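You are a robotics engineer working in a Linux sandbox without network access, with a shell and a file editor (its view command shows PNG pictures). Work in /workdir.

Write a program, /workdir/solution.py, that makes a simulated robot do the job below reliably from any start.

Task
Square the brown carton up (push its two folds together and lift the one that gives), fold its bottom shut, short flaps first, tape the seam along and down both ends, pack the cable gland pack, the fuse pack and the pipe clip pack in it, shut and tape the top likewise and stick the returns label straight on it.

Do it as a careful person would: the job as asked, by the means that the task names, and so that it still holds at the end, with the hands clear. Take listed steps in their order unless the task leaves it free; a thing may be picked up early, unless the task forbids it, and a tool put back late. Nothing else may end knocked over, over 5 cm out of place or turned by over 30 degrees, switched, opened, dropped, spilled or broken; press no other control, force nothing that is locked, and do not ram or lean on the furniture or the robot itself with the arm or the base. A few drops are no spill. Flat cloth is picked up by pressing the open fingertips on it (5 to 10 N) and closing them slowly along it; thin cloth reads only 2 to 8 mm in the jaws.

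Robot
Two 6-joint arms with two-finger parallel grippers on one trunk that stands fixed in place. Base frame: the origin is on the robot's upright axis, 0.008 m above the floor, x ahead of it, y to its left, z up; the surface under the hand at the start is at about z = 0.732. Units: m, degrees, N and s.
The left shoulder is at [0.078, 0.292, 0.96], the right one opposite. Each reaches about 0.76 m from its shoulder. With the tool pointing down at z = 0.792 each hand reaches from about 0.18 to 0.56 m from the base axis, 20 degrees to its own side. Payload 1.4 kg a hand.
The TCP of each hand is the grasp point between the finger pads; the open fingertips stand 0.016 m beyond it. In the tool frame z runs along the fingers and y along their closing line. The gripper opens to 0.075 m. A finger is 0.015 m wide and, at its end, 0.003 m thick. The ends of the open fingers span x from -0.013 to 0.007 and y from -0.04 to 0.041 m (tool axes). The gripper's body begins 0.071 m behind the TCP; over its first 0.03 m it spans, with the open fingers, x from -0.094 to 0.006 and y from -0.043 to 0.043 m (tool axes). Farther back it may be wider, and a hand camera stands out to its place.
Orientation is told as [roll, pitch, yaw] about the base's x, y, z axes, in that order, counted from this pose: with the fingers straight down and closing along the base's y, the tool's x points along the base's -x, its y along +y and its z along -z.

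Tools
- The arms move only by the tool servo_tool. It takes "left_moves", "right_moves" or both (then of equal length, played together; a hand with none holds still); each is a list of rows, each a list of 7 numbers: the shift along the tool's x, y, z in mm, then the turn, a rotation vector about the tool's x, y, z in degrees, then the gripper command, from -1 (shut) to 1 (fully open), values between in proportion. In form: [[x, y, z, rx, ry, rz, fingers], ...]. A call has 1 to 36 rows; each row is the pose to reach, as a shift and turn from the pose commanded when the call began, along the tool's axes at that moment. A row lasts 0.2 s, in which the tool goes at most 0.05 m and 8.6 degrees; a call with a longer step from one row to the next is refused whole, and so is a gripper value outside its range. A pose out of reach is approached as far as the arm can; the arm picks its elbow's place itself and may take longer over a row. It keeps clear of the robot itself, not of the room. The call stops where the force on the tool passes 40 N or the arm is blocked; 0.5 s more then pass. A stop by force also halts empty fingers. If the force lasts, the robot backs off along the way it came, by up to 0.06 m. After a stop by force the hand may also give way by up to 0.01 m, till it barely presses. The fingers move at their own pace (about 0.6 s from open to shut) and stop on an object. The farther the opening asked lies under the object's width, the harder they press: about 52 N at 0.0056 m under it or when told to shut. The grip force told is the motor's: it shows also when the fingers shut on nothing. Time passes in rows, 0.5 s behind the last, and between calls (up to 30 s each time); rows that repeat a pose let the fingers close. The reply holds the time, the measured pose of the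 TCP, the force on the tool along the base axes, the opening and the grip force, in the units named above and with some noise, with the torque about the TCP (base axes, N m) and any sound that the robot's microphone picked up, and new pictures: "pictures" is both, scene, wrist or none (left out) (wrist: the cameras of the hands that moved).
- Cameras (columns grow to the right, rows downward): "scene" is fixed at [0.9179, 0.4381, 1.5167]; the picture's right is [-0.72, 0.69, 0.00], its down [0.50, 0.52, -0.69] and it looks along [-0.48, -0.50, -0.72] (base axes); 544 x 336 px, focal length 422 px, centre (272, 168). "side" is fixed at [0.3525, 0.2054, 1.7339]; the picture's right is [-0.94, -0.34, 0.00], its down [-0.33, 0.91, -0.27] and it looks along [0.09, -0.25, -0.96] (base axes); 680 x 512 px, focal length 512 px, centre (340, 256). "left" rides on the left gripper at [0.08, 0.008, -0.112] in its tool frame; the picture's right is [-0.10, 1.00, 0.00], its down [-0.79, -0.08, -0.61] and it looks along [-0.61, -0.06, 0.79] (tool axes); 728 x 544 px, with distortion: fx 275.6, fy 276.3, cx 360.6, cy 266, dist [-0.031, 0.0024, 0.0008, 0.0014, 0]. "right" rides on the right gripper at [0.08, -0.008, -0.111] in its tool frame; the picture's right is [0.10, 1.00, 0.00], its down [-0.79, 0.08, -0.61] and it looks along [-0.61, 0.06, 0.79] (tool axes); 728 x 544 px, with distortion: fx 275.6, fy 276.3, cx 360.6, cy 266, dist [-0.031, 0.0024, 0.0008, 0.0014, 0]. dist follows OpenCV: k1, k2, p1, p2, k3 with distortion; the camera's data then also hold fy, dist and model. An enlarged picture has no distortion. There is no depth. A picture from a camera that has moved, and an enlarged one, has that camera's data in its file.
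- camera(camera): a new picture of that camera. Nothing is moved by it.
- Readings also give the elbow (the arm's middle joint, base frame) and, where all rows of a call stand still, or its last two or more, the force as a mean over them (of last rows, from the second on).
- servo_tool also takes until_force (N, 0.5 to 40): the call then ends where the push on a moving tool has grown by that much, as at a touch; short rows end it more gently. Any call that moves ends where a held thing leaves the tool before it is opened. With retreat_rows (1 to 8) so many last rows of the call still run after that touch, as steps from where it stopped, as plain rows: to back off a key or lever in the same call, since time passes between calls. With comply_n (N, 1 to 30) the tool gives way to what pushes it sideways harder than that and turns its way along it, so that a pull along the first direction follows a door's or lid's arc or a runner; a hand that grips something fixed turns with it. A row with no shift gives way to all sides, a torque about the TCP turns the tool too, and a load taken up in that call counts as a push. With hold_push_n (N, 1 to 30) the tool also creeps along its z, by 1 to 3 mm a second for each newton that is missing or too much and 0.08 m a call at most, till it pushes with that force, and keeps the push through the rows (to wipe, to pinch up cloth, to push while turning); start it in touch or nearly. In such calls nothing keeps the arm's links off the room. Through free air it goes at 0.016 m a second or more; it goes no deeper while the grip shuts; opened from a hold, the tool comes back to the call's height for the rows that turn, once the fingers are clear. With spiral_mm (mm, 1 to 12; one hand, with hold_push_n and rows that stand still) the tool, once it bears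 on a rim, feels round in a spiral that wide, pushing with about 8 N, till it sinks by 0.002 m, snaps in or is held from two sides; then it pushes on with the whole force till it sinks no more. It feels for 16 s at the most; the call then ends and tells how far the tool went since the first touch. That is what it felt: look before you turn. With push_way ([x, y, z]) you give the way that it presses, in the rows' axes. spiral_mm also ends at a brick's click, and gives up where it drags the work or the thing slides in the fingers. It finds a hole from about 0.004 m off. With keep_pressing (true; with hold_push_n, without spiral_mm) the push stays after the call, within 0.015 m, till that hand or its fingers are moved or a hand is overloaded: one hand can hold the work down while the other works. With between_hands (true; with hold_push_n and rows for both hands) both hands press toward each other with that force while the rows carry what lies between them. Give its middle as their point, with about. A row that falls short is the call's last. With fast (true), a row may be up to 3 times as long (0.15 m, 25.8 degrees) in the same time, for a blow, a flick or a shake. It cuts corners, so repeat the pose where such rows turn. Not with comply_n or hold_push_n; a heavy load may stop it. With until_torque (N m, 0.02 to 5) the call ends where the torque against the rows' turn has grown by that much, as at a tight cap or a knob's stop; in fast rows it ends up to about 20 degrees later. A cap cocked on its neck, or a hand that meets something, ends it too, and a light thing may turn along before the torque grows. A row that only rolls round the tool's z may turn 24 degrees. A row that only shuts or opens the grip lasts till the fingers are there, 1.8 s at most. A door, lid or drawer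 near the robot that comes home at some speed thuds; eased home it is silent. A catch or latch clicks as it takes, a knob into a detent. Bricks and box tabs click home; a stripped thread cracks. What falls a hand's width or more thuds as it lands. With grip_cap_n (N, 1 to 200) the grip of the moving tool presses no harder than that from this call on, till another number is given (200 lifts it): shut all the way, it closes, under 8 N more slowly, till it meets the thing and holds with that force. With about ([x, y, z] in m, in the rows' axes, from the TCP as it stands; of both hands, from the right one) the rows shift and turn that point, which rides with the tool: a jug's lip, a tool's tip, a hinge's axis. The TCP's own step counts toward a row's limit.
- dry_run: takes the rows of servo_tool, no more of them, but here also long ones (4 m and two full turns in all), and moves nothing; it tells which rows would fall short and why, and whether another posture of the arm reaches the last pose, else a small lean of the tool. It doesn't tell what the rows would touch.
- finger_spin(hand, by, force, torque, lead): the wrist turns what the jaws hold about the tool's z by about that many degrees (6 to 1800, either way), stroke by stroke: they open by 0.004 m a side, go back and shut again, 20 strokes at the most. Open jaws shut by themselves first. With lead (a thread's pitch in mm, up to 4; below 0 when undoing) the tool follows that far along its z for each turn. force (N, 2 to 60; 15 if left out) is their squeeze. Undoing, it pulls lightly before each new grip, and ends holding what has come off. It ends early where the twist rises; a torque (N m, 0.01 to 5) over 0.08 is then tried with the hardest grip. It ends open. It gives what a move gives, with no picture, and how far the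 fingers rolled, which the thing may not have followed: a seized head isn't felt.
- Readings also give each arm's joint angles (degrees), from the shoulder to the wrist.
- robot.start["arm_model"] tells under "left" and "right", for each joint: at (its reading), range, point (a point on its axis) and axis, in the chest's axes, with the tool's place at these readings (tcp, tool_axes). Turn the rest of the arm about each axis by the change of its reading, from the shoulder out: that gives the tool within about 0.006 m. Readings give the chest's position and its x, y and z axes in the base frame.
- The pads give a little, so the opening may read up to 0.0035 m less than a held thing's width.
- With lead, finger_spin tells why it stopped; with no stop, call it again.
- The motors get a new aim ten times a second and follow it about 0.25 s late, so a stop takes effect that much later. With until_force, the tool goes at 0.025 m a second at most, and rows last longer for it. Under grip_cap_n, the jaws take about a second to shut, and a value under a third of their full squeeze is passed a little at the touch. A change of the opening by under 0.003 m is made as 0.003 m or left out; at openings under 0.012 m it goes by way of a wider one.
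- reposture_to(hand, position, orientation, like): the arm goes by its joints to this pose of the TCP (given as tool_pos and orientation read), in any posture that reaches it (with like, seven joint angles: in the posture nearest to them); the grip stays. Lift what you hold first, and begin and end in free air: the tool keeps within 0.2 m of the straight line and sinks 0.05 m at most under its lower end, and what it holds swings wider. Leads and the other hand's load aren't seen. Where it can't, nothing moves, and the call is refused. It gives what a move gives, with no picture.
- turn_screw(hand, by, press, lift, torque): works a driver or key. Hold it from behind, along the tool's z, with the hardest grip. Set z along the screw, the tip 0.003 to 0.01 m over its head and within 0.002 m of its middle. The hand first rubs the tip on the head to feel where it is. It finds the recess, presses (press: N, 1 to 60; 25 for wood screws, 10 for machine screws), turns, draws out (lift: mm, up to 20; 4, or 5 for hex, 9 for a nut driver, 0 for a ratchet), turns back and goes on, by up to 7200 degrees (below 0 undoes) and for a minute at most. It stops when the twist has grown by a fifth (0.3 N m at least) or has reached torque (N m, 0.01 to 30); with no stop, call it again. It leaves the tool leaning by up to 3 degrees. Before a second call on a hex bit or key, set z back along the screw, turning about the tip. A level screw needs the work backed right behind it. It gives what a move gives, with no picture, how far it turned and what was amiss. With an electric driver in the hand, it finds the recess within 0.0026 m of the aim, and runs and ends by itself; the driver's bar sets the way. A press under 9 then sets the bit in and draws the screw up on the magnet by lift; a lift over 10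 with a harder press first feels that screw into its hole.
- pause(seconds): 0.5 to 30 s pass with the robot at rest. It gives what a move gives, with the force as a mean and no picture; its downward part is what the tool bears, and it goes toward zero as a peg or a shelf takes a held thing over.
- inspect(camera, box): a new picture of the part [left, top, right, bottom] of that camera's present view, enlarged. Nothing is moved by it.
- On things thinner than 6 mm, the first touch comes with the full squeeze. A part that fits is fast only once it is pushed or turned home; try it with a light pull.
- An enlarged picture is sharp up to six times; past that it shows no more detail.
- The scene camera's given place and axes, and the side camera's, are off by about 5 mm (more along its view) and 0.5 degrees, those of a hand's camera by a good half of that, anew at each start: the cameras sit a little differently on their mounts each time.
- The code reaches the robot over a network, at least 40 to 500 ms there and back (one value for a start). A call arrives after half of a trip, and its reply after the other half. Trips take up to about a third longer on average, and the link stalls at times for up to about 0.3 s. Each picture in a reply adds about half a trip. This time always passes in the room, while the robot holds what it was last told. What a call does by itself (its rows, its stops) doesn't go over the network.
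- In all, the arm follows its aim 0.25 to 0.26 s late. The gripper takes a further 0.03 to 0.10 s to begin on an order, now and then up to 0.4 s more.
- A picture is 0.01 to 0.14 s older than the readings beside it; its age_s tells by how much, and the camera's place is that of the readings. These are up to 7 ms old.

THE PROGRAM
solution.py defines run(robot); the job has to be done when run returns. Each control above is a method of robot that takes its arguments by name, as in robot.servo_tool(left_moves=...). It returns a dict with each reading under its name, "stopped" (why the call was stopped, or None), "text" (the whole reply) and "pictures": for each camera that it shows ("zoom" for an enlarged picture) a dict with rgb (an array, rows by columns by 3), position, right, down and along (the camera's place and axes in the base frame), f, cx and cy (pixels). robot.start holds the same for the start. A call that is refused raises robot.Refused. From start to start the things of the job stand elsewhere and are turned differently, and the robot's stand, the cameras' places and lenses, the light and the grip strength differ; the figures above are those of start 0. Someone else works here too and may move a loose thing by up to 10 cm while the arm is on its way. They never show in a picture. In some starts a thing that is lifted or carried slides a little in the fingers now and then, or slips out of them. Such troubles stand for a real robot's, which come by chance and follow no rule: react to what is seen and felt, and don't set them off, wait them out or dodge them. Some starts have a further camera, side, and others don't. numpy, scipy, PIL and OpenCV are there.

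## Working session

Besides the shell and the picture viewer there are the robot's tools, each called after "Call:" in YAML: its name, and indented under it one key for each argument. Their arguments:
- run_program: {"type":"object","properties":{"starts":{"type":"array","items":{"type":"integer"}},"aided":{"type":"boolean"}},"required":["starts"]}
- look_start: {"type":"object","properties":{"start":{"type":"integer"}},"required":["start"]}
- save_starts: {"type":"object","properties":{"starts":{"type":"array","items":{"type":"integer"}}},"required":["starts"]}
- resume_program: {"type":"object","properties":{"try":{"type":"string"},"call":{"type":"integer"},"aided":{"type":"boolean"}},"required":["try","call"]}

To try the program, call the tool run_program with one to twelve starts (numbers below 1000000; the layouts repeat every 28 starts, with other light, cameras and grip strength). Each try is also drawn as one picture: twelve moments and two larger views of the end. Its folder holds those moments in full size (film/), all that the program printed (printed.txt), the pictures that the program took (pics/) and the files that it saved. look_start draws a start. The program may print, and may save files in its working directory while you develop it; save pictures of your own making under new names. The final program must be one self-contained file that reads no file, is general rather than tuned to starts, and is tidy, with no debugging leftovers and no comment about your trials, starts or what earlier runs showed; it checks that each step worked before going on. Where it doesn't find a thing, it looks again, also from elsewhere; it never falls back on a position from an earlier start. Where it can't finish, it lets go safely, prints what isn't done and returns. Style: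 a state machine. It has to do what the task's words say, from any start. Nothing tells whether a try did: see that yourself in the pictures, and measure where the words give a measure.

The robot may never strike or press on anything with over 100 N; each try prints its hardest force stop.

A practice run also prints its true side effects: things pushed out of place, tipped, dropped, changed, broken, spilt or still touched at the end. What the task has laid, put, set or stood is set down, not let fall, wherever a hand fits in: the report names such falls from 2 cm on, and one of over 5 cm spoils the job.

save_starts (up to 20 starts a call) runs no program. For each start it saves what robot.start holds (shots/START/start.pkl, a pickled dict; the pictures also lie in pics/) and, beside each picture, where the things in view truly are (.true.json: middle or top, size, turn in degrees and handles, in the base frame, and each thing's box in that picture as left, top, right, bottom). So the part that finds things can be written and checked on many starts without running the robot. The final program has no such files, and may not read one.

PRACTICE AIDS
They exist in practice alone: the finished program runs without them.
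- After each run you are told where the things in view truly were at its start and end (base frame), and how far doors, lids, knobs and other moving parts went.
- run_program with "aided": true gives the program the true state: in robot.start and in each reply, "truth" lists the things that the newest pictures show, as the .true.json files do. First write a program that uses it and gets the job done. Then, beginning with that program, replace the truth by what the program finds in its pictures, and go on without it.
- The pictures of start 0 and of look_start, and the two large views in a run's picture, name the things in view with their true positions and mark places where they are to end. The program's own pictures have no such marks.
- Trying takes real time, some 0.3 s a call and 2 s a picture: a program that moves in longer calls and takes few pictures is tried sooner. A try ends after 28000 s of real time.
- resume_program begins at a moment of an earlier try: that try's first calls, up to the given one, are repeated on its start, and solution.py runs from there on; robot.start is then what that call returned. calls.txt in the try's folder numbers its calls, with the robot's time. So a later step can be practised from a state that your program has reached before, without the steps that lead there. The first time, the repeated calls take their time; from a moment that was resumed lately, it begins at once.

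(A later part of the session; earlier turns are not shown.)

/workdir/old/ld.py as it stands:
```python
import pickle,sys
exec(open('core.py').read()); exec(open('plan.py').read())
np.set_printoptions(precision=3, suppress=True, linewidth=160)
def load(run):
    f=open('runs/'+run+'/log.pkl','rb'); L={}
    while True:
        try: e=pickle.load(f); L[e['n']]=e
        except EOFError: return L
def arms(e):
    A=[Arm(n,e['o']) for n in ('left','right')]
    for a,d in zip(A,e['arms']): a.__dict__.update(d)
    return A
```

```bash
cd /workdir && cat job0.py job4.py job9.py
```

```text
# ---------------------------------------------------------------- the job

LENS, AXIS, GAZE = np.array([0.08, 0, -0.112]), unit([-0.61, 0, 0.79]), unit([-0.36, 0, 0.93])
REST = np.array([0, -8, 98, 76, 90, 0.0])


class Looking:
    """Finding things, and the first two states of the job."""

    def __init__(self, robot):
        self.body = Body(robot)
        self.left, self.right = self.body.arms
        self.eyes = Eyes(self.body)
        self.room, self.done, self.setbacks = Room(), set(), Counter()
        self.torn = self.cramped = False
        self.carton = self.work = self.home = self.park = None

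    def lookouts(self, arm, point, distances, obstacles, steep=0.55, most=400):
        """Poses from which an arm's camera looks down at a point."""
        R = ATTITUDES[(ATTITUDES @ GAZE)[:, 2] < -steep]
        poses = np.concatenate([at(point, R, LENS + d * GAZE) for d in distances])
        poses = poses[ik(arm.sign, poses[:, 0])[0][:, 1] > -20]
        far = np.abs(ik(arm.sign, poses[:, 0])[0] - arm.q).mean(1)
        other = self.body.other(arm)
        return Options(arm, poses, [obstacles + [Balls(other.balls(other.q))]], arm.gap, far / most * 10, most, touch=False)

    def rest(self, arm, obstacles, swing=0):
        self.body.travel(arm, fk(arm.sign, REST + [swing, 0, 0, 0, 0, 0])[0], obstacles, 0)

    def withdraw(self, arm):
        """An arm stops pressing, draws back and goes to rest."""
        self.body.go(arm, [arm.goal, way_out(arm)], speed=0.06)
        self.rest(arm, self.obstacles())

    def survey(self):
        """Finds the flat carton and the leaflet roughly."""
        room, eyes = self.room, self.eyes
        air = [Block(pose((0.5, 0, room.z)), (2, 3, 0.24))]
        for swing in (10, -25):
            for arm in self.body.arms[::-1]:
                self.rest(arm, air, swing)
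            views = {camera: eyes.view(camera) for camera in eyes.tones}
            for view in views.values():
                view.balance()
            found = [thing.candidates(list(views.values()), room.z, thing.region) for thing in (room.flat, room.leaflet)]
            if all(some and some[0][0] > 0.2 for some in found):
                room.flat.T, room.leaflet.T = (place(some[0][1], room.z) for some in found)
                eyes.tones = {camera: view.balance(app(room.flat.T, CARD_PATCH)) for camera, view in views.items()}
                return self.measure
        raise Setback('the carton is not to be seen')

    def measure(self):
        """Calibrates arms and cameras on the flat carton and finds everything else in the same pictures."""
        room, body, eyes = self.room, self.body, self.eyes
        middle = room.flat.T[:3, 3]
        air = [Block(pose((0.5, 0, room.z)), (2, 3, 0.19)),
               Block(room.leaflet.T @ SLANT, (0.48, 0.14, 0.36), (0, 0.04, 0.17))]
        shots = [Shot(camera, pose(), eyes.view(camera)) for camera in eyes.fixed]
        for arm in body.arms:
            options = self.lookouts(arm, middle, (0.28, 0.34, 0.41), air, most=4000)
            poses = options.poses[options.cost < options.cost.min() + 0.9, 0]
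            q, chosen = ik(arm.sign, poses)[0], [0]
            while len(chosen) < 9:
                chosen.append(cdist(q / q.std(0), q[chosen] / q.std(0)).min(1).argmax())
            while chosen:
                with suppress(Setback):
                    body.travel(arm, poses[chosen.pop(np.abs(q[chosen] - arm.q).max(1).argmin())], air, 0)
                    shots.append(Shot(arm.name, arm.told, eyes.view(arm.name)))
            for swing in (15, -20):
                self.rest(arm, air, swing)
                shots.append(Shot(arm.name, arm.told, eyes.view(arm.name)))
        errors, mounts, x = calibrate(shots, room.flat.pieces, [*middle[:2], heading(room.flat.T[:, 0]), room.z])
        for arm in body.arms:
            arm.calibrate(*errors[arm.name])
        eyes.mounts = mounts
        views, room.z = [shot.view for shot in shots], x[3]

        def slots(T):
            points = np.array([[(x, y, 0.012) for x in np.linspace(-0.039, -0.031, 9)] for y in (-0.11, -0.08, 0.08, 0.11)])
            readings = [view.read('light', app(T, points)) for view in views]
            return np.mean(np.concatenate([np.ptp(light, axis=1)[seen.all(1)] for light, seen in readings]))

        room.flat.T = max((place(x + [0, 0, turn, 0], room.z) for turn in (0, 180)), key=slots)
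        eyes.balance_close_ups(app(room.flat.T, CARD_PATCH))
        room.find_edge(views)
        room.leaflet.find(views, room.z, 0.2)
        for thing in [room.gun, room.label] + room.packs:
            if not thing.find(views, room.z, 0.4):
                self.seek(thing, air)
        return self.arrange

    def seek(self, thing, obstacles):
        """Looks from ever new places: where a thing was last, then all over its part of the table."""
        arm, views = self.right if thing is self.room.gun else self.left, []
        points = [] if thing.T is None else [app(thing.T, thing.middle)] * 2
        points += [app(self.room.edge, (x, arm.sign * y, 0)) for x, y in ((0.22, 0.35), (0.15, 0.4), (0.35, 0.3), (0.25, 0.55), (0.2, 0.1))]
        for point in points:
            with suppress(Setback):
                options = self.lookouts(arm, point, (0.3, 0.38, 0.47), obstacles, 0.7)
                lenses = options.poses[:, 0, :3] @ [*LENS, 1]
                known = sum(3 * np.exp(-np.linalg.norm(lenses - view.T[:3, 3], axis=1) / 0.1) for view in views)
                self.body.travel(arm, options.poses[(options.cost + known).argmin(), 0], obstacles, 0)
                views += self.unscreened([self.eyes.view(arm.name)], point)
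                if thing.find(views if thing.fallen else views[-3:], self.room.z):
                    return
        raise thing.trouble('is not to be seen')

    def glances(self, point, radius):
        """Views of a place from the fixed cameras and from the hands that face it and press on nothing."""
        views = self.eyes.close_ups(point, radius)
        for arm in self.body.arms:
            if unit(point - app(arm.T, LENS)) @ arm.T[:3, :3] @ AXIS > cos(55) and not arm.force.any():
                views.append(self.eyes.view(arm.name))
        return views

    def unscreened(self, views, point):
        """Hides the carton in those views in which it stands before a point."""
        for view in views:
            if self.carton and apart(view.T, self.carton.B)[0] < apart(view.T, pose(point))[0]:
                view.hidden |= view.mask(self.carton.pieces())
        return views

    def sight(self, thing):
        """Looks where a thing is now. Returns whether it is where it was before."""
        was, middle = thing.T, app(thing.T, thing.middle)
        if not thing.find(self.unscreened(self.glances(middle, 0.13 + thing.size.max() / 2), middle), self.room.z):
            self.seek(thing, self.obstacles())
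        distance, angle = apart(was, thing.T)
        return distance < 0.015 and angle < 10

    def aim_at(self, arm, thing):
        """Where a thing is for the hand that is about to take it, which its own camera tells best. None if it has been moved."""
        if thing.fallen:
            return thing.T
        share, T = thing.refine([self.eyes.view(arm.name)], thing.T[2, 3], spot_of(thing.T), 0.01)
        if share > 0.65 and np.less(apart(T, thing.T), [0.018, 10]).all():
            return T
        return thing.T if self.sight(thing) else None

    def obstacles(self, *without):
        return self.room.around(*without) + (self.carton.blocks() if self.carton else [self.room.flat.block()])

    def glimpse(self, loose=()):
        """Looks at the carton from where the cameras are. Returns whether it was made out."""
        views, best = self.glances(self.carton.B[:3, 3], 0.27), 0
        for carton in [self.carton] + [self.carton.at(B) for B in self.carton.others]:
            share = carton.find(views, loose)
            score = share and share + carton.agreement(views)
            if score > best + 0.04:
                best, self.carton = score, carton
        if best:
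            self.carton.others, self.carton.sprung = [], False
        return best > 0

    def locate(self, loose=()):
        """Finds where the opened carton is, how square, and how its loose flaps stand."""
        for arm in [None] + [arm for arm in self.body.arms if not arm.force.any() and not arm.weight]:
            if arm:
                self.look_at(arm, self.carton.B[:3, 3], (0.3, 0.36, 0.43))
            if self.glimpse(loose):
                return self.carton.B
        raise Setback('the carton is not as it should be')

    def fetch(self, arm, thing, planner):
        """Lifts a thing as the planner says, and returns where that has it go. If it slides in the fingers it is taken anew,
        and once also if it cannot be seen there."""
        body, load, unseen = self.body, thing.load, 0
        for _ in range(7):
            taken, held, spot = planner()
            body.travel(arm, backed(thing.T @ taken), self.obstacles(), load.gap)
            seen = self.aim_at(arm, thing)
            if seen is None:
                continue
            T = seen @ taken
            body.travel(arm, backed(T, 0.05), self.obstacles(), load.gap)
            body.settle(arm)
            body.go(arm, T, speed=0.06)
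            if np.linalg.norm(arm.error()) < 0.012:
                if not self.ease(arm):
                    body.settle(arm, tries=1)
                if abs(body.grip(arm, 0, load.force) - load.width) < 0.003 + 0.1 * load.width + 0.006 * thing.fallen:
                    thing.held = held
                    body.go(thing.burden(arm, held), shifted(T, 0.018 * Z), speed=0.08)
                    slid = self.feel(arm, thing)
                    unseen += slid is None
                    if unseen > 1 if slid is None else slid < load.slack:
                        return spot
                    if thing.held is not None:
                        body.go(arm, shifted(arm.goal, (thing.T - arm.T @ inv(thing.held))[2, 3] * Z), speed=0.05)
            self.release(arm, thing)
            self.sight(thing)
        raise thing.trouble('cannot be taken')

    def put(self, arm, thing, spot):
        """Carries what an arm holds to a spot, sets it down and lets go of it."""
        body = self.body
        body.travel(arm, shifted(spot @ thing.held, 0.025 * Z), self.obstacles())
        self.check_hold(arm, thing)
        body.go(arm, shifted(spot @ thing.held, 0.012 * Z), speed=0.1)
        body.settle(arm)
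        body.go(arm, shifted(spot @ thing.held, -0.001 * Z), speed=0.04)
        self.release(arm, thing)
        thing.T = spot
        self.sight(thing)

    def bring(self, ways):
        """Takes the arms to their waypoints through free air, the left one first."""
        obstacles = self.obstacles()
        if self.left in ways and self.left.clearance(ik(1, ways[self.left].T)[0], [Balls(self.right.balls(self.right.q))]) < 0.05:
            self.rest(self.right, obstacles, 10)
        for arm, way in ways.items():
            self.body.travel(arm, way.T, obstacles, way.gap)

    def slide(self, arms, thing, path, points, around, force=6):
        """Fingertips press on top of a thing, at points of it, and lead it along a path, if it is still where that begins."""
        body = self.body
        plans = dict(zip(arms, plan_slide(arms, path, points, around)))
        above = {arm: Way(shifted(plan.poses[0], 0.03 * Z), gap=0) for arm, plan in plans.items()}
        self.bring(above)
        if self.aim_at(arms[0], thing) is None:
            return
        self.bring(above)
        body.move(**{arm.name: [plan.poses[0], Way(plan.poses[0], -force * Z)] for arm, plan in plans.items()}, speed=0.05)
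        body.move(**{arm.name: [Way(T, force * (0.75 * unit(T[:3, 3] - S[:3, 3]) - Z)) for S, T in zip(plan.poses, plan.poses[1:])]
                     for arm, plan in plans.items()}, speed=0.06)
        ends = {arm.name: shifted(arm.goal, arm.error()) for arm in arms}
        body.move(**{name: [Way(T, -4 * Z), T, shifted(T, 0.04 * Z)] for name, T in ends.items()}, speed=0.1)
        thing.T = path[-1]

    def draw(self, arms, thing, points, force):
        path, arm = plan_draw(arms, self.room, thing, points, self.obstacles(thing))
        self.slide([arm], thing, path, [points], self.obstacles(thing), force)
        self.rest(arm, self.obstacles())

    def put_aside(self, pack, claimed):
        """Moves a pack to within easy reach of the left hand and off the claimed points. One that lies too far for
        that hand is first handed over by the right one, or drawn nearer."""
        left, right = self.body.arms

        def plan(arm, claim=()):
            return plan_aside(arm, left, self.room, pack, self.work, list(claim), self.obstacles(pack))

        def can_carry(arm):
            with suppress(Setback):
                return in_reach(arm, pack, pack_holds(pack), self.obstacles(pack)) and plan(arm)

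        for _ in range(4):
            if can_carry(left):
                break
            self.rest(left, self.obstacles())
            if can_carry(right):
                self.put(right, pack, self.fetch(right, pack, lambda: plan(right)))
                self.rest(right, self.obstacles())
            else:
                self.draw([left, right], pack, pack.size * [(0, 0, 1), (0.3, 0, 1), (-0.3, 0, 1)], 6)
                self.look_at(left, pack.T[:3, 3], (0.25, 0.33))
                self.sight(pack)
        self.put(left, pack, self.fetch(left, pack, lambda: plan(left, [Balls(np.insert(claimed, 3, 0.01, 1))])))

    def feel(self, arm, thing):
        """Looks how a thing lies in the hand, if it is still there. Returns how far it has slid, or None if that does not show."""
        was, thing.held = thing.held, None
        arm.carry()
        if not arm.gap > 0.01 > arm.order:
            if app(arm.T, TIP)[2] > self.room.z + 0.05:
                thing.T, thing.fallen = place(spot_of(arm.T @ inv(was)), self.room.z), True
            return np.inf
        seen = thing.find_hold(self.eyes.view(arm.name), arm.T, was)
        thing.held = was if seen is None else seen
        thing.burden(arm, thing.held)
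        return None if seen is None else apart(was, seen)[0]

    def prod(self, arm, plan, moved=bool):
        """A fingertip makes one stroke, unless its aim is found to have moved on the way there."""
        self.rest(self.body.other(arm), self.obstacles(), -20)
        self.body.travel(arm, plan.poses[0], self.obstacles(), 0)
        if not moved():
            self.body.settle(arm)
            self.body.go(arm, [*plan.poses[1:], plan.poses[0]], speed=0.04)
            self.rest(arm, self.obstacles())

    def ease(self, arm):
        """An arm that has come down on something sooner than expected stops leaning on it. Returns whether it had."""
        leans = arm.push()[2] < -7 and arm.error()[2] > 0.0015
        if leans:
            self.body.go(arm, shifted(arm.goal, arm.error()[2] * Z), speed=0.06)
        return leans

    def release(self, arm, thing):
        arm.carry()
        thing.held = None
        self.body.go(arm, shifted(arm.goal, max(0, arm.error()[2] - 0.001) * Z))
        self.body.grip(arm, thing.load.gap, thing.load.force)
        self.body.clear(arm)
        back = backed(arm.goal)
        self.body.go(arm, [back, shifted(back, max(0, self.room.z + thing.size[2] + 0.02 - app(back, TIP)[2]) * Z)], speed=0.1)
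        self.body.clear(arm)

    def moved(self):
        """Whether the carton is seen to have been moved since the last look."""
        was = self.carton.B
        return self.glimpse() and apart(was, self.carton.B)[0] > 0.007

    def look_at(self, arm, point, distances, steep=0.55):
        obstacles = self.obstacles()
        self.body.travel(arm, self.lookouts(arm, point, distances, obstacles, steep).best().poses[0], obstacles)

    def stand_by(self, arm, blocks):
        """An arm goes to rest as near to the work as it can without being in the way of these blocks."""
        swing = next((swing for swing in (10, 0, -10, -20, -30) if arm.clearance(REST + [swing, 0, 0, 0, 0, 0], blocks, 0) > 0.06), -40)
        self.rest(arm, self.obstacles(), swing)

    def check_hold(self, arm, thing):
        self.feel(arm, thing)
        if thing.held is None:
            raise Setback('the %s has slipped from the hand' % thing.name)


class Packing(Taping):
    """Turning the carton over and filling it."""

    def turn_over(self):
        """From here on the carton's frame points to its top."""
        self.carton = Carton(self.carton.B @ pose(R=rot(X, 180)), 180 - self.carton.corner, OPENED, SHUT)
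        return self.turn

    def turn(self):
        """Lifted off its middle, the carton swings round by a quarter turn. If it has slipped, it may have rolled onto any side."""
        there = on_its_side(self.room, self.work)
        if self.carton.others:
            below = place(spot_of(there), self.room.z)
            self.carton.B, self.carton.others = there, [B for y in (-0.06, 0.09) for B in self.carton.postures(below @ pose(y * Y))]
            self.look_at(self.left, app(there, -0.11 * X), (0.36, 0.43))
            self.locate()
        distance, angle = apart(self.carton.B, there)
        if self.carton.B[2, 2] > 0.5 or distance < 0.035 and angle < 12:
            return self.stand
        self.lift_by_walls(PIVOT, 0.187 if angle > 60 else 0.135, there)
        return self.turn

    def take_pack(self):
        arm, room = self.left, self.room
        pack = next((pack for pack in room.packs if 'pack the ' + pack.name not in self.done), None)
        if pack is None:
            return self.fold_short_flaps
        self.centre()
        try:
            plan_packing(arm, room, pack, self.carton, 6)
        except Setback:
            self.put_aside(pack, app(self.carton.B, rim(0.3, 0.24, FLOOR)))
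        self.fetch(arm, pack, lambda: plan_packing(arm, room, pack, self.carton))
        return self.stow_pack

    def stow_pack(self):
        body, arm, B = self.body, self.left, self.carton.B
        pack = next(pack for pack in self.room.packs if pack.held is not None)
        self.stand_by(self.right, [Balls(arm.balls(ik(arm.sign, way_in(B, pack, pack.held))[0]).reshape(-1, 4))])
        body.travel(arm, way_in(B, pack, pack.held)[0], self.obstacles())
        self.check_hold(arm, pack)
        if self.moved():
            return self.stow_pack
        poses = list(way_in(B, pack, pack.held))
        for k, T in enumerate(poses[:-1]):
            body.go(arm, T, speed=0.06)
            if np.linalg.norm(arm.error()) > 0.018:
                body.go(arm, poses[k::-1], speed=0.06)
                raise Setback('the hand does not go into the carton')
            body.settle(arm, tries=2)
        for aside in np.outer([0, 0.005, 0.009], np.sign(BERTHS[pack.name].across) * B[:3, 1]):
            above, down = (shifted(T, aside) for T in poses[-2:])
            body.go(arm, [above, down, Way(down, -1.5 * Z)], speed=0.04)
            if arm.error()[2] < 0.005:
                break
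        if arm.error()[2] > 0.02:
            body.go(arm, poses[::-1], speed=0.06)
            raise Setback('the %s does not go down into the carton' % pack.name)
        arm.carry()
        pack.T, pack.held = arm.T @ inv(pack.held), None
        body.go(arm, arm.goal)
        body.grip(arm, pack.size[1] + 0.007)
        body.go(arm, poses[-2::-1], speed=0.06)
        if not self.inside(pack):
            raise pack.trouble('is not in the carton')
        return self.take_pack

    def inside(self, pack):
        """Looks into the carton from above, and counts a pack as packed if its colour shows there.
        A little of that will do if something covers the card where the pack was laid."""
        self.rest(self.left, self.obstacles(), -20)
        self.look_at(self.right, app(self.carton.B, 0.03 * X), (0.33, 0.38), 0.97)
        view = self.eyes.view('right')
        area = view.read(pack.colour, app(self.carton.B, grid((-0.1, -0.07), (0.1, 0.07), 0.005, 0)))[0].sum() * 0.005 ** 2
        card, seen = view.read('brown', app(pack.T, grid(-pack.size / 4, pack.size / 4, 0.005, pack.size[2])))
        covered = not pack.fallen and card.sum() < 0.5 * seen.sum()
        if area > (0.01 if covered else 0.12) * pack.size[0] * pack.size[1]:
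            self.done.add('pack the ' + pack.name)
        return 'pack the ' + pack.name in self.done


# The states in their order. A setback sends the job back to the first one of its line.
STAGES = [('survey', 'measure'), ('arrange', 'square'), ('stand',), ('turn_gun',), ('fold_short_flaps',), ('fold_long_flaps',),
          ('take_gun', 'cover', 'start_tape', 'finish_tape'), ('park_gun',), ('turn_over',), ('turn',), ('take_pack', 'stow_pack'),
          ('return_gun',), ('take_label', 'lay_label', 'press_label', 'check_label')]
TASKS = ['square the carton', 'fold the bottom', 'tape the bottom', 'pack the cable gland pack', 'pack the fuse pack',
         'pack the pipe clip pack', 'fold the top', 'tape the top', 'put the tape gun back', 'stick the label on straight']
MOST_ENTRIES, MOST_SETBACKS = 24, 8


class Job(Labelling):
    """The state machine. Each state is a method that returns the next one."""

    def run(self, state):
        entries, setbacks = Counter(), self.setbacks
        while state:
            name = state.__name__
            entries[name] += 1
            first = next(stage[0] for stage in STAGES if name in stage)
            if name == first:
                self.body.clear(*self.body.arms)
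            try:
                if entries[name] > MOST_ENTRIES:
                    raise Setback('this step is not getting anywhere')
                state = self.enter(state)
            except Exception as setback:
                print('%s: %s' % (name, setback))
                setbacks[name] += 1
                self.cramped = isinstance(setback, Cramped)
                go_on = self.recover() and setbacks[name] < MOST_SETBACKS
                state = go_on and getattr(self, first)
        left = [task for task in TASKS if task not in self.done]
        print('Not done: %s.' % ', '.join(left) if left else 'The job is done.')

    def enter(self, state):
        return state()

    def recover(self):
        """Returns whether the hands could be brought clear."""
        for _ in range(3):
            try:
                self.come_away()
                return True
            except Exception as setback:
                print('recover: %s' % setback)
        return False

    def come_away(self):
        """Both hands stop pressing, put back what they hold and go to rest. What they have lost is looked for."""
        body, room = self.body, self.room
        if self.work is None:
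            return
        if self.carton:
            self.carton.sprung = True
        body.move(*(arm.goal for arm in body.arms))
        held = {getattr(self, thing.holder): thing for thing in [room.gun] + room.packs if thing.held is not None}
        for arm in [arm for arm in held if arm.gap < 0.01]:
            self.feel(arm, held.pop(arm))
        self.retrace()
        for arm, thing in held.items():
            self.put(arm, thing, thing.T)
        for thing in [room.gun] + room.packs:
            if thing.fallen and not (thing in room.packs and self.carton and self.inside(thing)):
                self.set_right(thing)
            thing.fallen = False

    def set_right(self, thing):
        """Finds a thing that has fallen and brings it to lie as it did. The gun may also have rolled out of reach."""
        def plan():
            return plan_roll(self.right, self.room, self.work)

        def handy(up):
            with suppress(Setback):
                return in_reach(self.right, thing, moving_holds(up), self.room.around(thing), 4 + up) and (up > 0 or plan())

        for _ in range(9):
            self.seek(thing, self.obstacles())
            up = thing.T[2, 2].round()
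            if not up:
                self.lay_flat(thing)
            elif thing is self.room.gun and not handy(up):
                self.draw([self.right], thing, [HUB.mean(0) * [1, 1, up > 0]], 10)
            elif up < 0:
                self.put(self.right, thing, self.fetch(self.right, thing, plan))
            else:
                return
        raise Setback('the %s cannot be set right' % thing.name)

    def lay_flat(self, thing):
        """Pushes over a thing that stands on edge. A gun that has no room to fall is taken as it stands, if the hand gets at it."""
        around, way = self.obstacles(thing), None
        if thing is self.room.gun and spacing(thing.T, ROLL - 0.09 * Z, around[1:]) < 0:
            with suppress(Setback):
                way = plan_park(self.right, self.room, self.work)
        if way:
            self.turn_gun()
        else:
            plan, arm = plan_topple(self.body.arms, self.room, thing, around)
            self.prod(arm, plan)

    def retrace(self):
        """The hands go back the way they came since they were last in free air, and grasp nothing. From there the empty ones go to rest."""
        body, busy = self.body, list(self.body.arms)
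        trail, body.trail = body.trail, []
        try:
            while busy and trail:
                for arm in [arm for arm in busy if trail[-1].get(arm, 0) is None or arm.clearance(arm.q, self.obstacles()) > 0.015]:
                    if arm.order:
                        arm.carry()
                    if not arm.weight:
                        self.rest(arm, self.obstacles())
                    busy.remove(arm)
                ways = {arm.name: Way(way.T, gap=max(way.gap, arm.order)) for arm, way in trail.pop().items() if arm in busy}
                if ways:
                    body.move(**ways, speed=0.08)
        finally:
            body.trail = trail
            body.clear(*(arm for arm in body.arms if arm not in busy))


def run(robot):
    job = Job(robot)
    job.run(job.survey)
```

```bash
cd /workdir && cat ld.py th.py; cat sm; cat lg
```

```text
import mk,sys,glob
exec(compile(mk.source()+open('dev.py').read(),'solution.py','exec')); print=_print
def load(run,kind): return [(n,loads(b)) for k,n,b in mk.records(run) if k==kind]
def state(run,name,k=0): return [e for n,e in load(run,'state') if e['state']==name][k]
def draw(v,*shapes,w=None):
    im=(v.rgb*(1-0.4*v.hidden[...,None]*[0,1,0])).clip(0,255).astype('u1')[...,::-1].copy()
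    for pieces,c in zip(shapes,[(0,255,0),(0,0,255),(255,0,255)]*9):
        for p in v.project(v.outline(pieces,0.006)[0]): cv2.circle(im,(int(p[0]+.5),int(p[1]+.5)),1,c,-1)
    return im
def sheet(ims,cols,w):
    h=w*3//4; o=[]
    for i in ims:
        k=min(w/i.shape[1],h/i.shape[0]); i=cv2.resize(i,None,fx=k,fy=k,interpolation=cv2.INTER_AREA)[:h,:w]; c=np.zeros((h,w,3),'u1'); c[:i.shape[0],:i.shape[1]]=i; o.append(c)
    o+=[o[0]*0]*(-len(o)%cols); cv2.imwrite('v/m.png',np.vstack([np.hstack(o[i:i+cols]) for i in range(0,len(o),cols)]))
def true_pose(name,T):
    t=T[{'carton':'brown carton','tape gun':'blue tape gun'}.get(name,name)]; R=rot(Z,t['yaw'])
    p=np.array(t['centre'])+R@{'carton':[.075,0,0],'tape gun':[.038,.003,0],'leaflet':[0,-.0965,0]}.get(name,[0,0,0]); p[2]=T['fuse pack']['foot_top_z'][0]
    return pose(p,R)
def exact(T):
    ref={'':(0,0),' left wall':(-.035,0),' back wall':(.15,0),' right wall':(.185,0)}
    for e,s in (('top',1),('bottom',-1)): ref.update({' front %s flap'%e:(0,s*.088),' back %s flap'%e:(.15,s*.088),' left %s flap'%e:(-.035,s*.0845),' right %s flap'%e:(.185,s*.0845)})
    a=np.array([(*v,0) for k,v in ref.items() if 'brown carton'+k in T])-[.075,0,0]; b=np.array([T['brown carton'+k]['centre'] for k in ref if 'brown carton'+k in T])
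    r=least_squares(lambda x:(app(place(x,0),a)-b)[:,:2].ravel(),[*b.mean(0)[:2],T['brown carton']['yaw']]); return np.r_[r.x,T['brown carton']['centre'][2]-.002]
def fits(run,*ns,w=400,cols=4):
    V={n:e['view'] for n,e in [(n,loads(b)) for k,n,b in mk.records(run) if k=='view' and any(m-5<=n<=m for m in ns)]}
    sheet([draw(V[k],e['pieces']) for n,e in load(run,'fit') if n in ns for k in e['views']],cols,w)
def arms_at(run,m): return [loads(b)['arms'] for k,n,b in mk.records(run) if k in('move','view') and n==m][0]
def pics(run,*ns): return [loads(b)['view'].rgb.clip(0,255).astype('u1')[...,::-1] for k,n,b in mk.records(run.replace('_','_start')) if k=='view' and n in ns]
def vw(run,n): return [loads(b) for k,m,b in mk.records(run.replace('_','_start')) if k=='view' and m==n][0]
import os,re; os.environ['OMP_NUM_THREADS']='1'
exec(open('ld.py').read())
room=Room()
for run in sys.argv[1:]:
    L=open('runs/%s/log.txt'%run).read()
    H={int(m[1]):(np.array(m[2].split(','),float)/1000,m[3]) for m in re.finditer(r"~ (\d+) hold \('([^']*)', '[^']*', '[^']*'\) \('[^']*', (\d+)",L)}
    R={}
    for k,n,b in mk.records(run):
        if n in H and k in('view','fit'): R[k,n]=b
    out=[]
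    for n,(d,tilt) in H.items():
        e=loads(R['view',n]); P=loads(R['fit',n])['pieces']
        arm=[a for a in e['arms'] if a.name==e['camera']][0]
        thing=room.gun if len(P)==2 else min(room.packs,key=lambda p:abs(np.linalg.norm(p.size)-np.linalg.norm(P[0][0]-P[0][7])))
        a=np.concatenate(thing.pieces); b=np.concatenate(P)
        Rm=Rotation.align_vectors(b-b.mean(0),a-a.mean(0))[0].as_matrix(); T=pose(b.mean(0)-Rm@a.mean(0),Rm)
        was=inv(T)@arm.T@inv(pose(d))
        r=thing.find_hold(e['view'],arm.T,was)
        d2=None if r is None else (inv(was)@r)[:3,3]
        if d2 is None or np.linalg.norm(d2-d)>0.004 or np.linalg.norm(d2)>0.012: out.append('%d%s t%s %s>%s'%(n,thing.name[0],tilt,fmt(d,1000),d2 is not None and fmt(d2,1000)))
    print(run,len(H),' | '.join(out))
#!/usr/bin/env python3
"""sm RUN[_start] [n]: states and the first n events of each start"""
import sys,glob,re
for f in sorted(glob.glob('runs/'+sys.argv[1].replace('_','_start')+'*/log.txt')):
    out=[]; st=''; k=0; N=int((sys.argv[2:] or [4])[0]); last=''
    for l in open(f):
        w=l.split()
        if l.startswith('= end'): out.append('END in %s %s'%(last,' '.join(w[2:4])))
        elif l[0]=='=': st=last='%s@%s'%(w[2],w[1])
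        elif l[0]=='!' and 'snap' not in l and not ('left the tool' in l and 'fold_long' in last) or re.match(r'\w*Error',l):
            k+=1
            if k<=N or 'Error' in l: out.append((st+' ' if st else '')+re.sub(r"; the commanded.*|stopped in |'|:\d{3,4}",'',l.strip())[:130]); st=''
    print(f.split('start')[1].split('/')[0]+': '+' | '.join(out),'(%d events)'%k)
#!/bin/bash
# lg RUN_start from to [drop pattern] : compact log
awk -v a=$2 -v b=$3 '{n=($1+0>0)?$1:$2; if(n+0>0) cur=n+0; if(cur>=a&&cur<=b) print}' runs/${1/_/_start}/log.txt | grep -vE "${4:-^$}" | sed -E "${S:-s/ # wall.*//}" | cut -c1-${W:-160}
```

```bash
cd /workdir && grep -n "hold (" runs/189_start505/log.txt | cut -c1-170 | tail -20; cat see.py
```

```text
118:~ 170 hold ('0,0,0', '0,0,0', '662,-495,778') ('659,-491,775', 1)
120:~ 172 hold ('0,0,0', '0,0,0', '501,-452,793') ('500,-449,792', 0)
203:~ 279 hold ('-0,0,-2', '0,0,0', '503,-453,780') ('503,-450,778', 2)
220:~ 299 hold ('1,0,-5', '0,0,0', '627,-191,1016') ('622,-189,1016', 93)
335:~ 424 hold ('-0,0,1', '0,0,0', '510,418,767') ('509,416,773', 1)
339:~ 427 hold ('0,0,-1', '0,0,0', '540,-106,988') ('535,-103,990', 35)
361:~ 454 hold ('-0,-0,1', '0,0,0', '402,274,771') ('404,278,777', 0)
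365:~ 457 hold ('0,0,1', '0,0,0', '516,-134,982') ('512,-131,983', 32)
404:~ 505 hold ('12,0,-21', '0,0,0', '692,96,749') ('668,95,757', 1)
451:~ 564 hold ('-0,0,1', '0,0,0', '520,105,757') ('518,105,763', 1)
453:~ 566 hold ('1,0,-0', '0,0,0', '460,401,773') ('459,398,780', 1)
468:~ 584 hold ('-0,0,-0', '0,0,0', '459,399,760') ('458,396,766', 0)
472:~ 587 hold ('1,0,-0', '0,0,0', '538,-124,960') ('533,-119,962', 20)
561:~ 696 hold ('0,0,0', '0,0,0', '583,-454,777') ('587,-440,774', 6)
563:~ 698 hold ('0,0,0', '0,0,0', '486,-457,791') ('490,-444,790', 0)
580:~ 719 hold ('1,0,-4', '0,0,0', '491,-443,784') ('491,-440,784', 1)
597:~ 739 hold ('0,0,-0', '0,0,0', '625,-207,944') ('622,-206,943', 91)
647:~ 788 hold ('-1,0,1', '0,0,0', '483,-455,794') ('483,-450,794', 1)
668:~ 813 hold ('0,0,0', '0,0,0', '482,-455,782') ('483,-451,782', 1)
670:~ 815 hold ('0,0,0', '0,0,0', '661,-497,791') ('661,-493,790', 2)


# ---------------------------------------------------------------- pictures

SHELF = np.array([(x, y, 0.835, 0.035) for x in np.linspace(-0.05, 0.12, 5) for y in np.linspace(-0.4, 0.4, 21)])
TABLE_COLOUR, CARD_COLOUR, CARD_PATCH = np.array([63.0, 60, 55]), np.array([185.0, 150, 108]), cuboid((0.3, 0.18, 0))


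def grid(low, high, step, z):
    x, y = np.meshgrid(*(np.arange(a, b + step / 2, step) for a, b in zip(low[:2], high[:2])))
    return np.stack([x, y, np.full(x.shape, z)], -1)


def ramp(value, low, high):
    return np.clip((value - low) / (high - low), 0, 1)


def sample(image, px, outside=0):
    px = np.asarray(px, np.float32)
    return cv2.remap(image, px[..., 0], px[..., 1], cv2.INTER_LINEAR, borderValue=outside)


class View:
    """A picture without distortion and colour cast, the pose of its camera, and which parts are hidden."""

    def __init__(self, picture, gains=(1, 1, 1), tint=0):
        self.f = np.array([picture['f'], picture.get('fy', picture['f'])])
        self.centre = np.array([picture['cx'], picture['cy']]) - 0.5
        self.T = pose(picture['position'], aim(picture['along'], x=picture['right']))
        rgb = np.asarray(picture['rgb'], np.float32)
        if picture.get('dist') is not None:
            K = np.eye(3)
            K[:2] = np.column_stack([np.diag(self.f), self.centre])
            rgb = cv2.undistort(rgb + 1, K, np.array(picture['dist'], float)) - 1
        self.hidden = cv2.dilate(np.uint8(rgb.max(-1) < 0), np.ones((5, 5)))
        self.gains, self.tint = np.float32(gains), tint
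        self.rgb = cv2.GaussianBlur(rgb.clip(0), (0, 0), 0.7) * self.gains
        self.colours = {}

    def balance(self, card=None):
        """Evens out brightness and colour cast, by the table or better by a patch of the carton. Returns
        the gains that do it and how brown the table looks then."""
        table = self.rgb[self.mask([cuboid((0.5, 1.0, 0), (0.55, 0, 0.74))]) > self.hidden]
        patch = self.rgb[self.mask([] if card is None else [card]) > self.hidden]
        if len(table) > 500:
            table = table[table.sum(1).argsort()[len(table) // 6:len(table) // 2]].mean(0)
            gains = CARD_COLOUR / np.median(patch, 0) if len(patch) > 100 else np.sqrt(TABLE_COLOUR / table)
            gains = np.float32(gains * TABLE_COLOUR.sum() / (gains @ table))
            self.gains, self.tint = self.gains * gains, max(0, (gains * table) @ [1, 0, -1])
            self.rgb, self.colours = self.rgb * gains, {}
        return self.gains, self.tint

    def hide(self, balls):
        p = app(inv(self.T), balls[:, :3])
        sizes = self.f[0] * balls[:, 3] * np.linalg.norm(p, axis=1) ** 0.5 / p[:, 2].clip(0.01) ** 1.5
        for px, size, depth, radius in zip(self.project(balls[:, :3]), sizes, p[:, 2], balls[:, 3]):
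            if depth > 1.5 * radius:
                cv2.circle(self.hidden, (int(px[0]), int(px[1])), int(size) + 1, 1, -1)

    def colour(self, name):
        """How much each pixel is of a colour, from 0 to 1. The white label of a pack counts with its colour."""
        if name not in self.colours:
            r, g, b = np.moveaxis(np.log(self.rgb + 6), -1, 0)
            warm, dull = r - g, g - b
            strong = ramp(np.ptp(self.rgb, axis=-1), 12, 24)
            red = ramp(warm, 0.35, 0.6) * ramp(warm - dull, 0.1, 0.3)
            yellow = ramp(dull - 2 * warm.clip(0), 0.12, 0.3) * ramp(dull, 0.25, 0.4) * ramp(warm, -0.2, -0.1)
            like = {'red': lambda: strong * red,
                    'yellow': lambda: strong * yellow,
                    'green': lambda: strong * ramp(-warm, 0.15, 0.35) * ramp(dull, 0, 0.12),
                    'blue': lambda: strong * ramp(b - r, 0.3, 0.55) * ramp(-dull, 0.05, 0.15),
                    'brown': lambda: (ramp(self.rgb[..., 0] - self.rgb[..., 2] - self.tint, 6, 20) * (1 - red) * (1 - yellow)
                                      * ramp(r - b, 0.26, 0.4) * ramp(warm, 0.02, 0.1)),
                    'orange': lambda: strong * ramp(r - b, 0.2, 1.4),
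                    'tape': lambda: strong * ramp(r - b, 0.8, 1),
                    'white': lambda: ramp(self.rgb.min(-1), 120, 180) * (1 - ramp(np.abs(r - b), 0.15, 0.3)),
                    'light': lambda: g / 6}[name]().astype(np.float32)
            if name in ('red', 'yellow', 'green'):
                patches = cv2.morphologyEx(np.uint8(like > 0.5), cv2.MORPH_CLOSE, np.ones((5, 5)))
                filled = np.zeros_like(like)
                for patch in cv2.findContours(patches, cv2.RETR_EXTERNAL, cv2.CHAIN_APPROX_SIMPLE)[0]:
                    cv2.fillConvexPoly(filled, cv2.convexHull(patch), 1)
                like = cv2.morphologyEx(np.maximum(like, filled * ramp(self.rgb.min(-1), 70, 100)), cv2.MORPH_CLOSE, np.ones((5, 5)))
            self.colours = dict([*self.colours.items(), (name, like)][-2:])
        return self.colours[name]

    def read(self, colour, points):
        """How much of a colour shows at rows of points, and which of them are in sight."""
        px = self.project(points)
        seen = sample(self.hidden, px, 1) == 0
        return sample(self.colour(colour), px) * seen, seen

    def project(self, points):
        p = app(inv(self.T), points)
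        return (p[..., :2] / np.maximum(p[..., 2:], 0.002) * self.f + self.centre).clip(-20000, 20000)

    def rays(self, px):
        """The directions, in the camera's axes, in which it sees pixels."""
        xy = (px - self.centre) / self.f
        return np.concatenate([xy, np.ones_like(xy[..., :1])], -1)

    def mask(self, pieces):
        """Where convex pieces lie in the picture."""
        mask = np.zeros(self.hidden.shape, np.uint8)
        for piece in pieces:
            cv2.fillConvexPoly(mask, cv2.convexHull(self.project(piece).round().astype(np.int32)), 1)
        return mask

    def outline(self, pieces, step):
        """Points on the outline of convex pieces, their outward normals in the picture, and the corners
        they lie between."""
        corners = np.concatenate(pieces)
        px = self.project(corners)
        ahead = app(inv(self.T), corners)[:, 2] > 0.02
        first, found, hulls = 0, [], []
        for piece in pieces:
            hull = first + cv2.convexHull(px[first:first + len(piece)].astype(np.float32), returnPoints=False)[:, 0]
            first += len(piece)
            hulls.append(px[hull])
            for i, j in zip(hull, np.roll(hull, -1)):
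                count = round(np.linalg.norm(corners[i] - corners[j]) / step - 0.2) * int(ahead[i] and ahead[j])
                found += [(i, j, (k + 0.5) / count) for k in range(count)]
        i, j, t = np.reshape(found, (-1, 3)).T
        i, j, t = i.astype(int), j.astype(int), t[:, None]

        def outward(a, b):
            return (b - a)[:, ::-1] * [1, -1] / (np.linalg.norm(b - a, axis=1, keepdims=True) + 1e-9)

        points, normals = corners[i] * (1 - t) + corners[j] * t, outward(px[i], px[j])
        beside = self.project(points) + np.multiply.outer([0.4, 3], normals)
        free = np.ones(len(points), bool)
        for hull in hulls:
            sides = outward(hull, np.roll(hull, -1, 0))
            free &= ((beside @ sides.T - dot(hull, sides)).max(-1) > 0).all(0)
        return points[free], normals[free], np.column_stack([i, j])[free]

    def edges(self, pieces, colour, reach):
        """Looks across the outline for where the thing's colour ends. Returns the rays to these places,
        the corners they belong between, and how many places could be looked at."""
        points, normals, ends = self.outline(pieces, 0.006)
        if not len(points):
            return np.zeros((0, 3)), ends, 0
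        px = self.project(points)
        half = int(reach * self.f[0] / np.linalg.norm(points.mean(0) - self.T[:3, 3])) + 6
        lines = px[:, None] + np.arange(-half, half + 1)[:, None] * normals[:, None]
        hidden = sample(self.hidden, lines, 1) > 0
        seen = ~hidden[:, half - 3:half + 4].any(1)
        drop = cv2.filter2D(sample(self.colour(colour), lines), -1, np.array([[1, 1, 1, 0, -1, -1, -1]]) / 3)
        drop[cv2.dilate(np.uint8(hidden), np.ones((1, 7))) > 0] = 0
        best = 4 + (drop - 0.2 * np.abs(np.linspace(-1, 1, 2 * half + 1)))[:, 4:-4].argmax(1)
        rows = np.arange(len(px))
        near = best[:, None] + np.arange(-2, 3)
        change = np.abs(np.gradient(sample(self.rgb, lines), axis=1)).sum(-1)[rows[:, None], near] ** 4 + 1e-9
        offset = (change * near).sum(1) / change.sum(1) - half
        good = seen & (drop[rows, best] > 0.3)
        return self.rays(px + offset[:, None] * normals)[good], ends[good], seen.sum()


def misses(camera, corners, rays, ends):
    """How far rays from a camera pass by the edges between corners."""
    a, b = np.moveaxis(app(inv(camera), corners)[ends], 1, 0)
    normal = cross(a, b)
    return (dot(normal, rays) / np.linalg.norm(normal, axis=1) / np.linalg.norm(rays, axis=1)
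            * np.linalg.norm(a + b, axis=1) / 2)


def fit(views, shape, colour, guess, spread, reaches=(0.016, 0.008, 0.004)):
    """Adjusts the numbers that a shape depends on until its outline lies on what the views show.
    Returns them with the share of the outline that agrees."""
    x = guess = np.array(guess, float)
    for reach in reaches:
        pieces = shape(x)
        found = [view.edges(pieces, colour, reach) for view in views]

        def off(x):
            corners = np.concatenate(shape(x))
            return np.concatenate([misses(view.T, corners, *seen[:2]) for view, seen in zip(views, found)])

        x = least_squares(lambda x: np.r_[np.arcsinh(off(x) * 6 / reach), (x - guess) / spread], x,
                          x_scale=spread, max_nfev=8).x
    return x, (np.abs(off(x)) < 0.65 * reach).sum() / max(30, sum(seen[2] for seen in found))


def place(x, z):
    return pose((x[0], x[1], z), rot(Z, x[2]))


def spot_of(T):
    return [T[0, 3], T[1, 3], heading(T[:, 0])]


def search(views, pieces, colour, middle, radius, step, yaws):
    """Tries places round a middle. Returns how well the best of them suits the views, and its x, y and yaw."""
    spots = grid(middle - radius, middle + radius, step, middle[2]).reshape(-1, 1, 3)
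    best = (-1, 0, 0, 0)
    for yaw in yaws:
        total, count = np.zeros(len(spots)), np.zeros(len(spots))
        placed = [app(pose(middle, rot(Z, yaw)), piece) for piece in pieces]
        for view in views:
            points, normals, _ = view.outline(placed, 1.2 * step)
            if len(points):
                across = 0.75 * step * normals @ view.T[:3, :2].T
                (inner, a), (outer, b) = (view.read(colour, points + d + spots - middle) for d in (-across, across))
                total += ((inner - outer) * (a & b)).sum(1)
                count += (a & b).sum(1)
        score = total / np.maximum(count, 0.6 * count.max() + 5)
        best = max(best, (score.max(), *spots[score.argmax(), 0, :2], yaw))
    return best[0], np.array(best[1:])


def patches(views, colour, low, high, z, size, count=3):
    """The places at a height where most views show a patch of a colour and size."""
    spots = grid(np.subtract(low, size), np.add(high, size), 0.01, z)
    amount, seen = np.sum([view.read(colour, spots) for view in views], 0)
    share = amount / np.maximum(seen, 1 + len(views) / 6)
    share = cv2.GaussianBlur(share, (0, 0), 25 * size) - cv2.GaussianBlur(share, (0, 0), 70 * size)
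    share[((spots[..., :2] < low) | (spots[..., :2] > high)).any(-1)] = -1
    found, top = [], share.max()
    while len(found) < count and share.max() > max(0.01, 0.5 * top):
        found.append(spots.reshape(-1, 3)[share.argmax()])
        share[np.linalg.norm(spots - found[-1], axis=-1) < 0.8 * size] = -1
    return found


class Eyes:
    """The cameras, with what is known about their colour cast and how they sit on their mounts."""

    def __init__(self, body):
        self.body = body
        pictures = body.robot.start['pictures']
        self.fixed = {name: dict(pictures[name], rgb=np.shape(pictures[name]['rgb']))
                      for name in ('scene', 'side') if name in pictures}
        self.tones, self.zoom_tones = dict.fromkeys(pictures, ()), dict.fromkeys(self.fixed, ())
        self.mounts = {name: pose() for name in pictures}

    def view(self, camera, box=None):
        if box is None:
            view = View(self.body.robot.camera(camera=camera)['pictures'][camera], *self.tones[camera])
        else:
            view = View(self.body.robot.inspect(camera=camera, box=box)['pictures']['zoom'], *self.zoom_tones[camera])
        for arm in self.body.arms:
            if arm.name == camera:
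                view.T = arm.T @ inv(arm.told) @ view.T
        view.T = view.T @ self.mounts[camera]
        for arm in self.body.arms:
            view.hide(arm.balls(arm.q))
        view.hide(SHELF)
        return view

    def close_up(self, camera, point, radius):
        """An enlarged view of a place from a fixed camera, or None if it lies outside its picture."""
        data = self.fixed[camera]
        way = np.subtract(point, data['position'])
        scale = data['f'] / (way @ data['along'])
        middle = np.array([data['cx'] + scale * (way @ data['right']), data['cy'] + scale * (way @ data['down'])])
        low, high = (np.clip(middle + s * scale * radius, 0, data['rgb'][1::-1]).astype(int) for s in (-1, 1))
        return self.view(camera, [*low.tolist(), *high.tolist()]) if (high - low > scale * radius).all() else None

    def balance_close_ups(self, card):
        """Enlarged pictures have a colour cast of their own."""
        for camera in self.fixed:
            view = self.close_up(camera, card.mean(0), 0.35)
            self.zoom_tones[camera] = view.balance(card) if view else self.tones[camera]

    def close_ups(self, point, radius):
        return [view for view in (self.close_up(camera, point, radius) for camera in self.fixed) if view]
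```

```bash
cd /workdir && W=190 S='s/ # .*//' ./lg 189_505 490 566 " settle " | head -80
```

```text
  490 release l 647,96,787 e 1,2,-5 F -3,0,4 g 75
~ 494 fuse pack True 4 share 0.65 ('672,94', 0) ('672,95,749', 0.0)
  495 travel l 646,95,783 e 3,1,1 F -1,-0,1 g 75
  497 travel l 655,92,777 e 6,-3,5 F 1,-0,-1 g 75
  501 fetch l 687,94,744 e -0,-2,5 F 1,-0,-2 g 75
  503 grip l 689,94,740 e 2,-1,1 F 2,-0,-2 g 53
  504 fetch l 669,96,754 e -2,1,-8 F -1,0,2 g 53
~ 505 hold ('12,0,-21', '0,0,0', '692,96,749') ('668,95,757', 1)
  506 fetch l 693,96,749 e -2,1,-7 F -0,0,1 g 53
  507 release l 684,97,748 e -4,2,-9 F 0,0,1 g 53
  508 grip l 684,97,747 e -4,2,-9 F 0,0,1 g 75
  509 release l 642,98,789 e 1,3,-6 F -3,0,4 g 75
~ 513 fuse pack True 4 share 0.65 ('665,95', -1) ('666,96,749', -1.0)
  514 travel l 637,97,779 e 1,2,-3 F -1,-0,1 g 75
  516 travel l 645,96,774 e 2,1,2 F 1,-0,-1 g 75
  518 fetch l 680,92,741 e -1,-2,1 F 1,-0,-2 g 75
  520 grip l 683,93,742 e 2,-2,2 F 2,-0,-2 g 53
  521 fetch l 662,95,754 e -2,0,-8 F -1,0,1 g 53
~ 522 hold False ('660,95,755', 2)
= 522 stow_pack 870s wall 88 fbf=90 rbf=90 @489,-81,791 y-42 t90
  523 travel r 302,-257,1022 e -2,-0,-0 F -0,-0,0 g 0
!STOP 524 stopped in row 5 (left hand): the held thing left the tool; the commanded pose is now the measured one
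!SETBACK 525 an arm has been stopped ['stow_pack:2605', 'travel:468', 'go:456', 'move:403', 'play:2900', 'play:449']
stow_pack: an arm has been stopped
  526 come_away l 658,1,903 e 3,1,3 F 0,-0,-1 g 0 | r 302,-258,1022 e -2,-1,-0 F -0,-0,0 g 0
  528 travel l 307,298,1023 e -1,-2,1 F -0,1,-2 g 0
  530 travel r 304,-300,1022 e -3,-0,-0 F -0,-0,-0 g 0
  531 travel l 289,385,1020 e -4,1,-2 F -0,-0,1 g 0
  532 travel r 486,-159,963 e 1,-1,-0 F 0,1,0 g 0
  534 travel l 460,70,990 e 1,-1,-1 F 0,-0,0 g 0
~ 535 fuse pack False 1 share 0.42 False ('682,16,749', -6.0) 0,0,100 0
  536 travel l 584,20,883 e -2,-3,2 F -1,1,1 g 0
~ 537 fuse pack False 2 share 0.42 False ('682,16,749', -6.0) 0,0,100 0
  538 travel l 522,309,835 e -4,-3,-2 F -1,1,-0 g 0
~ 539 fuse pack True 3 share 0.09 ('684,12', -6) ('682,16,749', -6.0) 0,0,100 0
= 539 take_pack 892s wall 88 bbf=90 rbf=90 @489,-81,791 y-42 t90
~ 543 carton 0.8687415426251691 4 tape 0.19 489,-82,790 y-42.1 c93 0,0,0,0
  544 travel l 306,300,1022 e -2,0,-0 F -0,0,-0 g 0
  545 travel l 686,12,791 e 2,-0,3 F 1,-1,-1 g 0
  547 travel l 686,12,791 e 2,-0,4 F 1,-1,-1 g 0
  548 slide l 681,13,754 e -2,1,-3 F 2,-1,-8 g 0
  549 slide l 522,107,754 e -7,2,-4 F -4,2,-5 g 0
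  550 slide l 519,107,790 e -3,0,-4 F -3,1,4 g 0
  551 travel l 306,299,1023 e -1,-1,1 F -0,0,3 g 0
  552 travel l 442,143,893 e 2,-1,-0 F 0,-1,-1 g 0
~ 556 fuse pack True 4 share 1.00 ('530,100', -6) ('525,106,749', -5.0)
  557 travel l 509,104,801 e -0,2,1 F 0,-1,-1 g 75
  559 travel l 510,104,786 e 1,-1,0 F 1,-0,-2 g 75
  560 fetch l 526,101,740 e 0,-3,2 F 1,-0,-2 g 75
  562 grip l 527,102,738 e 2,-2,-1 F 0,0,-2 g 53
  563 fetch l 521,105,756 e -4,1,-4 F -1,1,3 g 53
~ 564 hold ('-0,0,1', '0,0,0', '520,105,757') ('518,105,763', 1)
  565 travel l 459,400,773 e -1,0,1 F 1,1,-4 g 53
~ 566 hold ('1,0,-0', '0,0,0', '460,401,773') ('459,398,780', 1)
```

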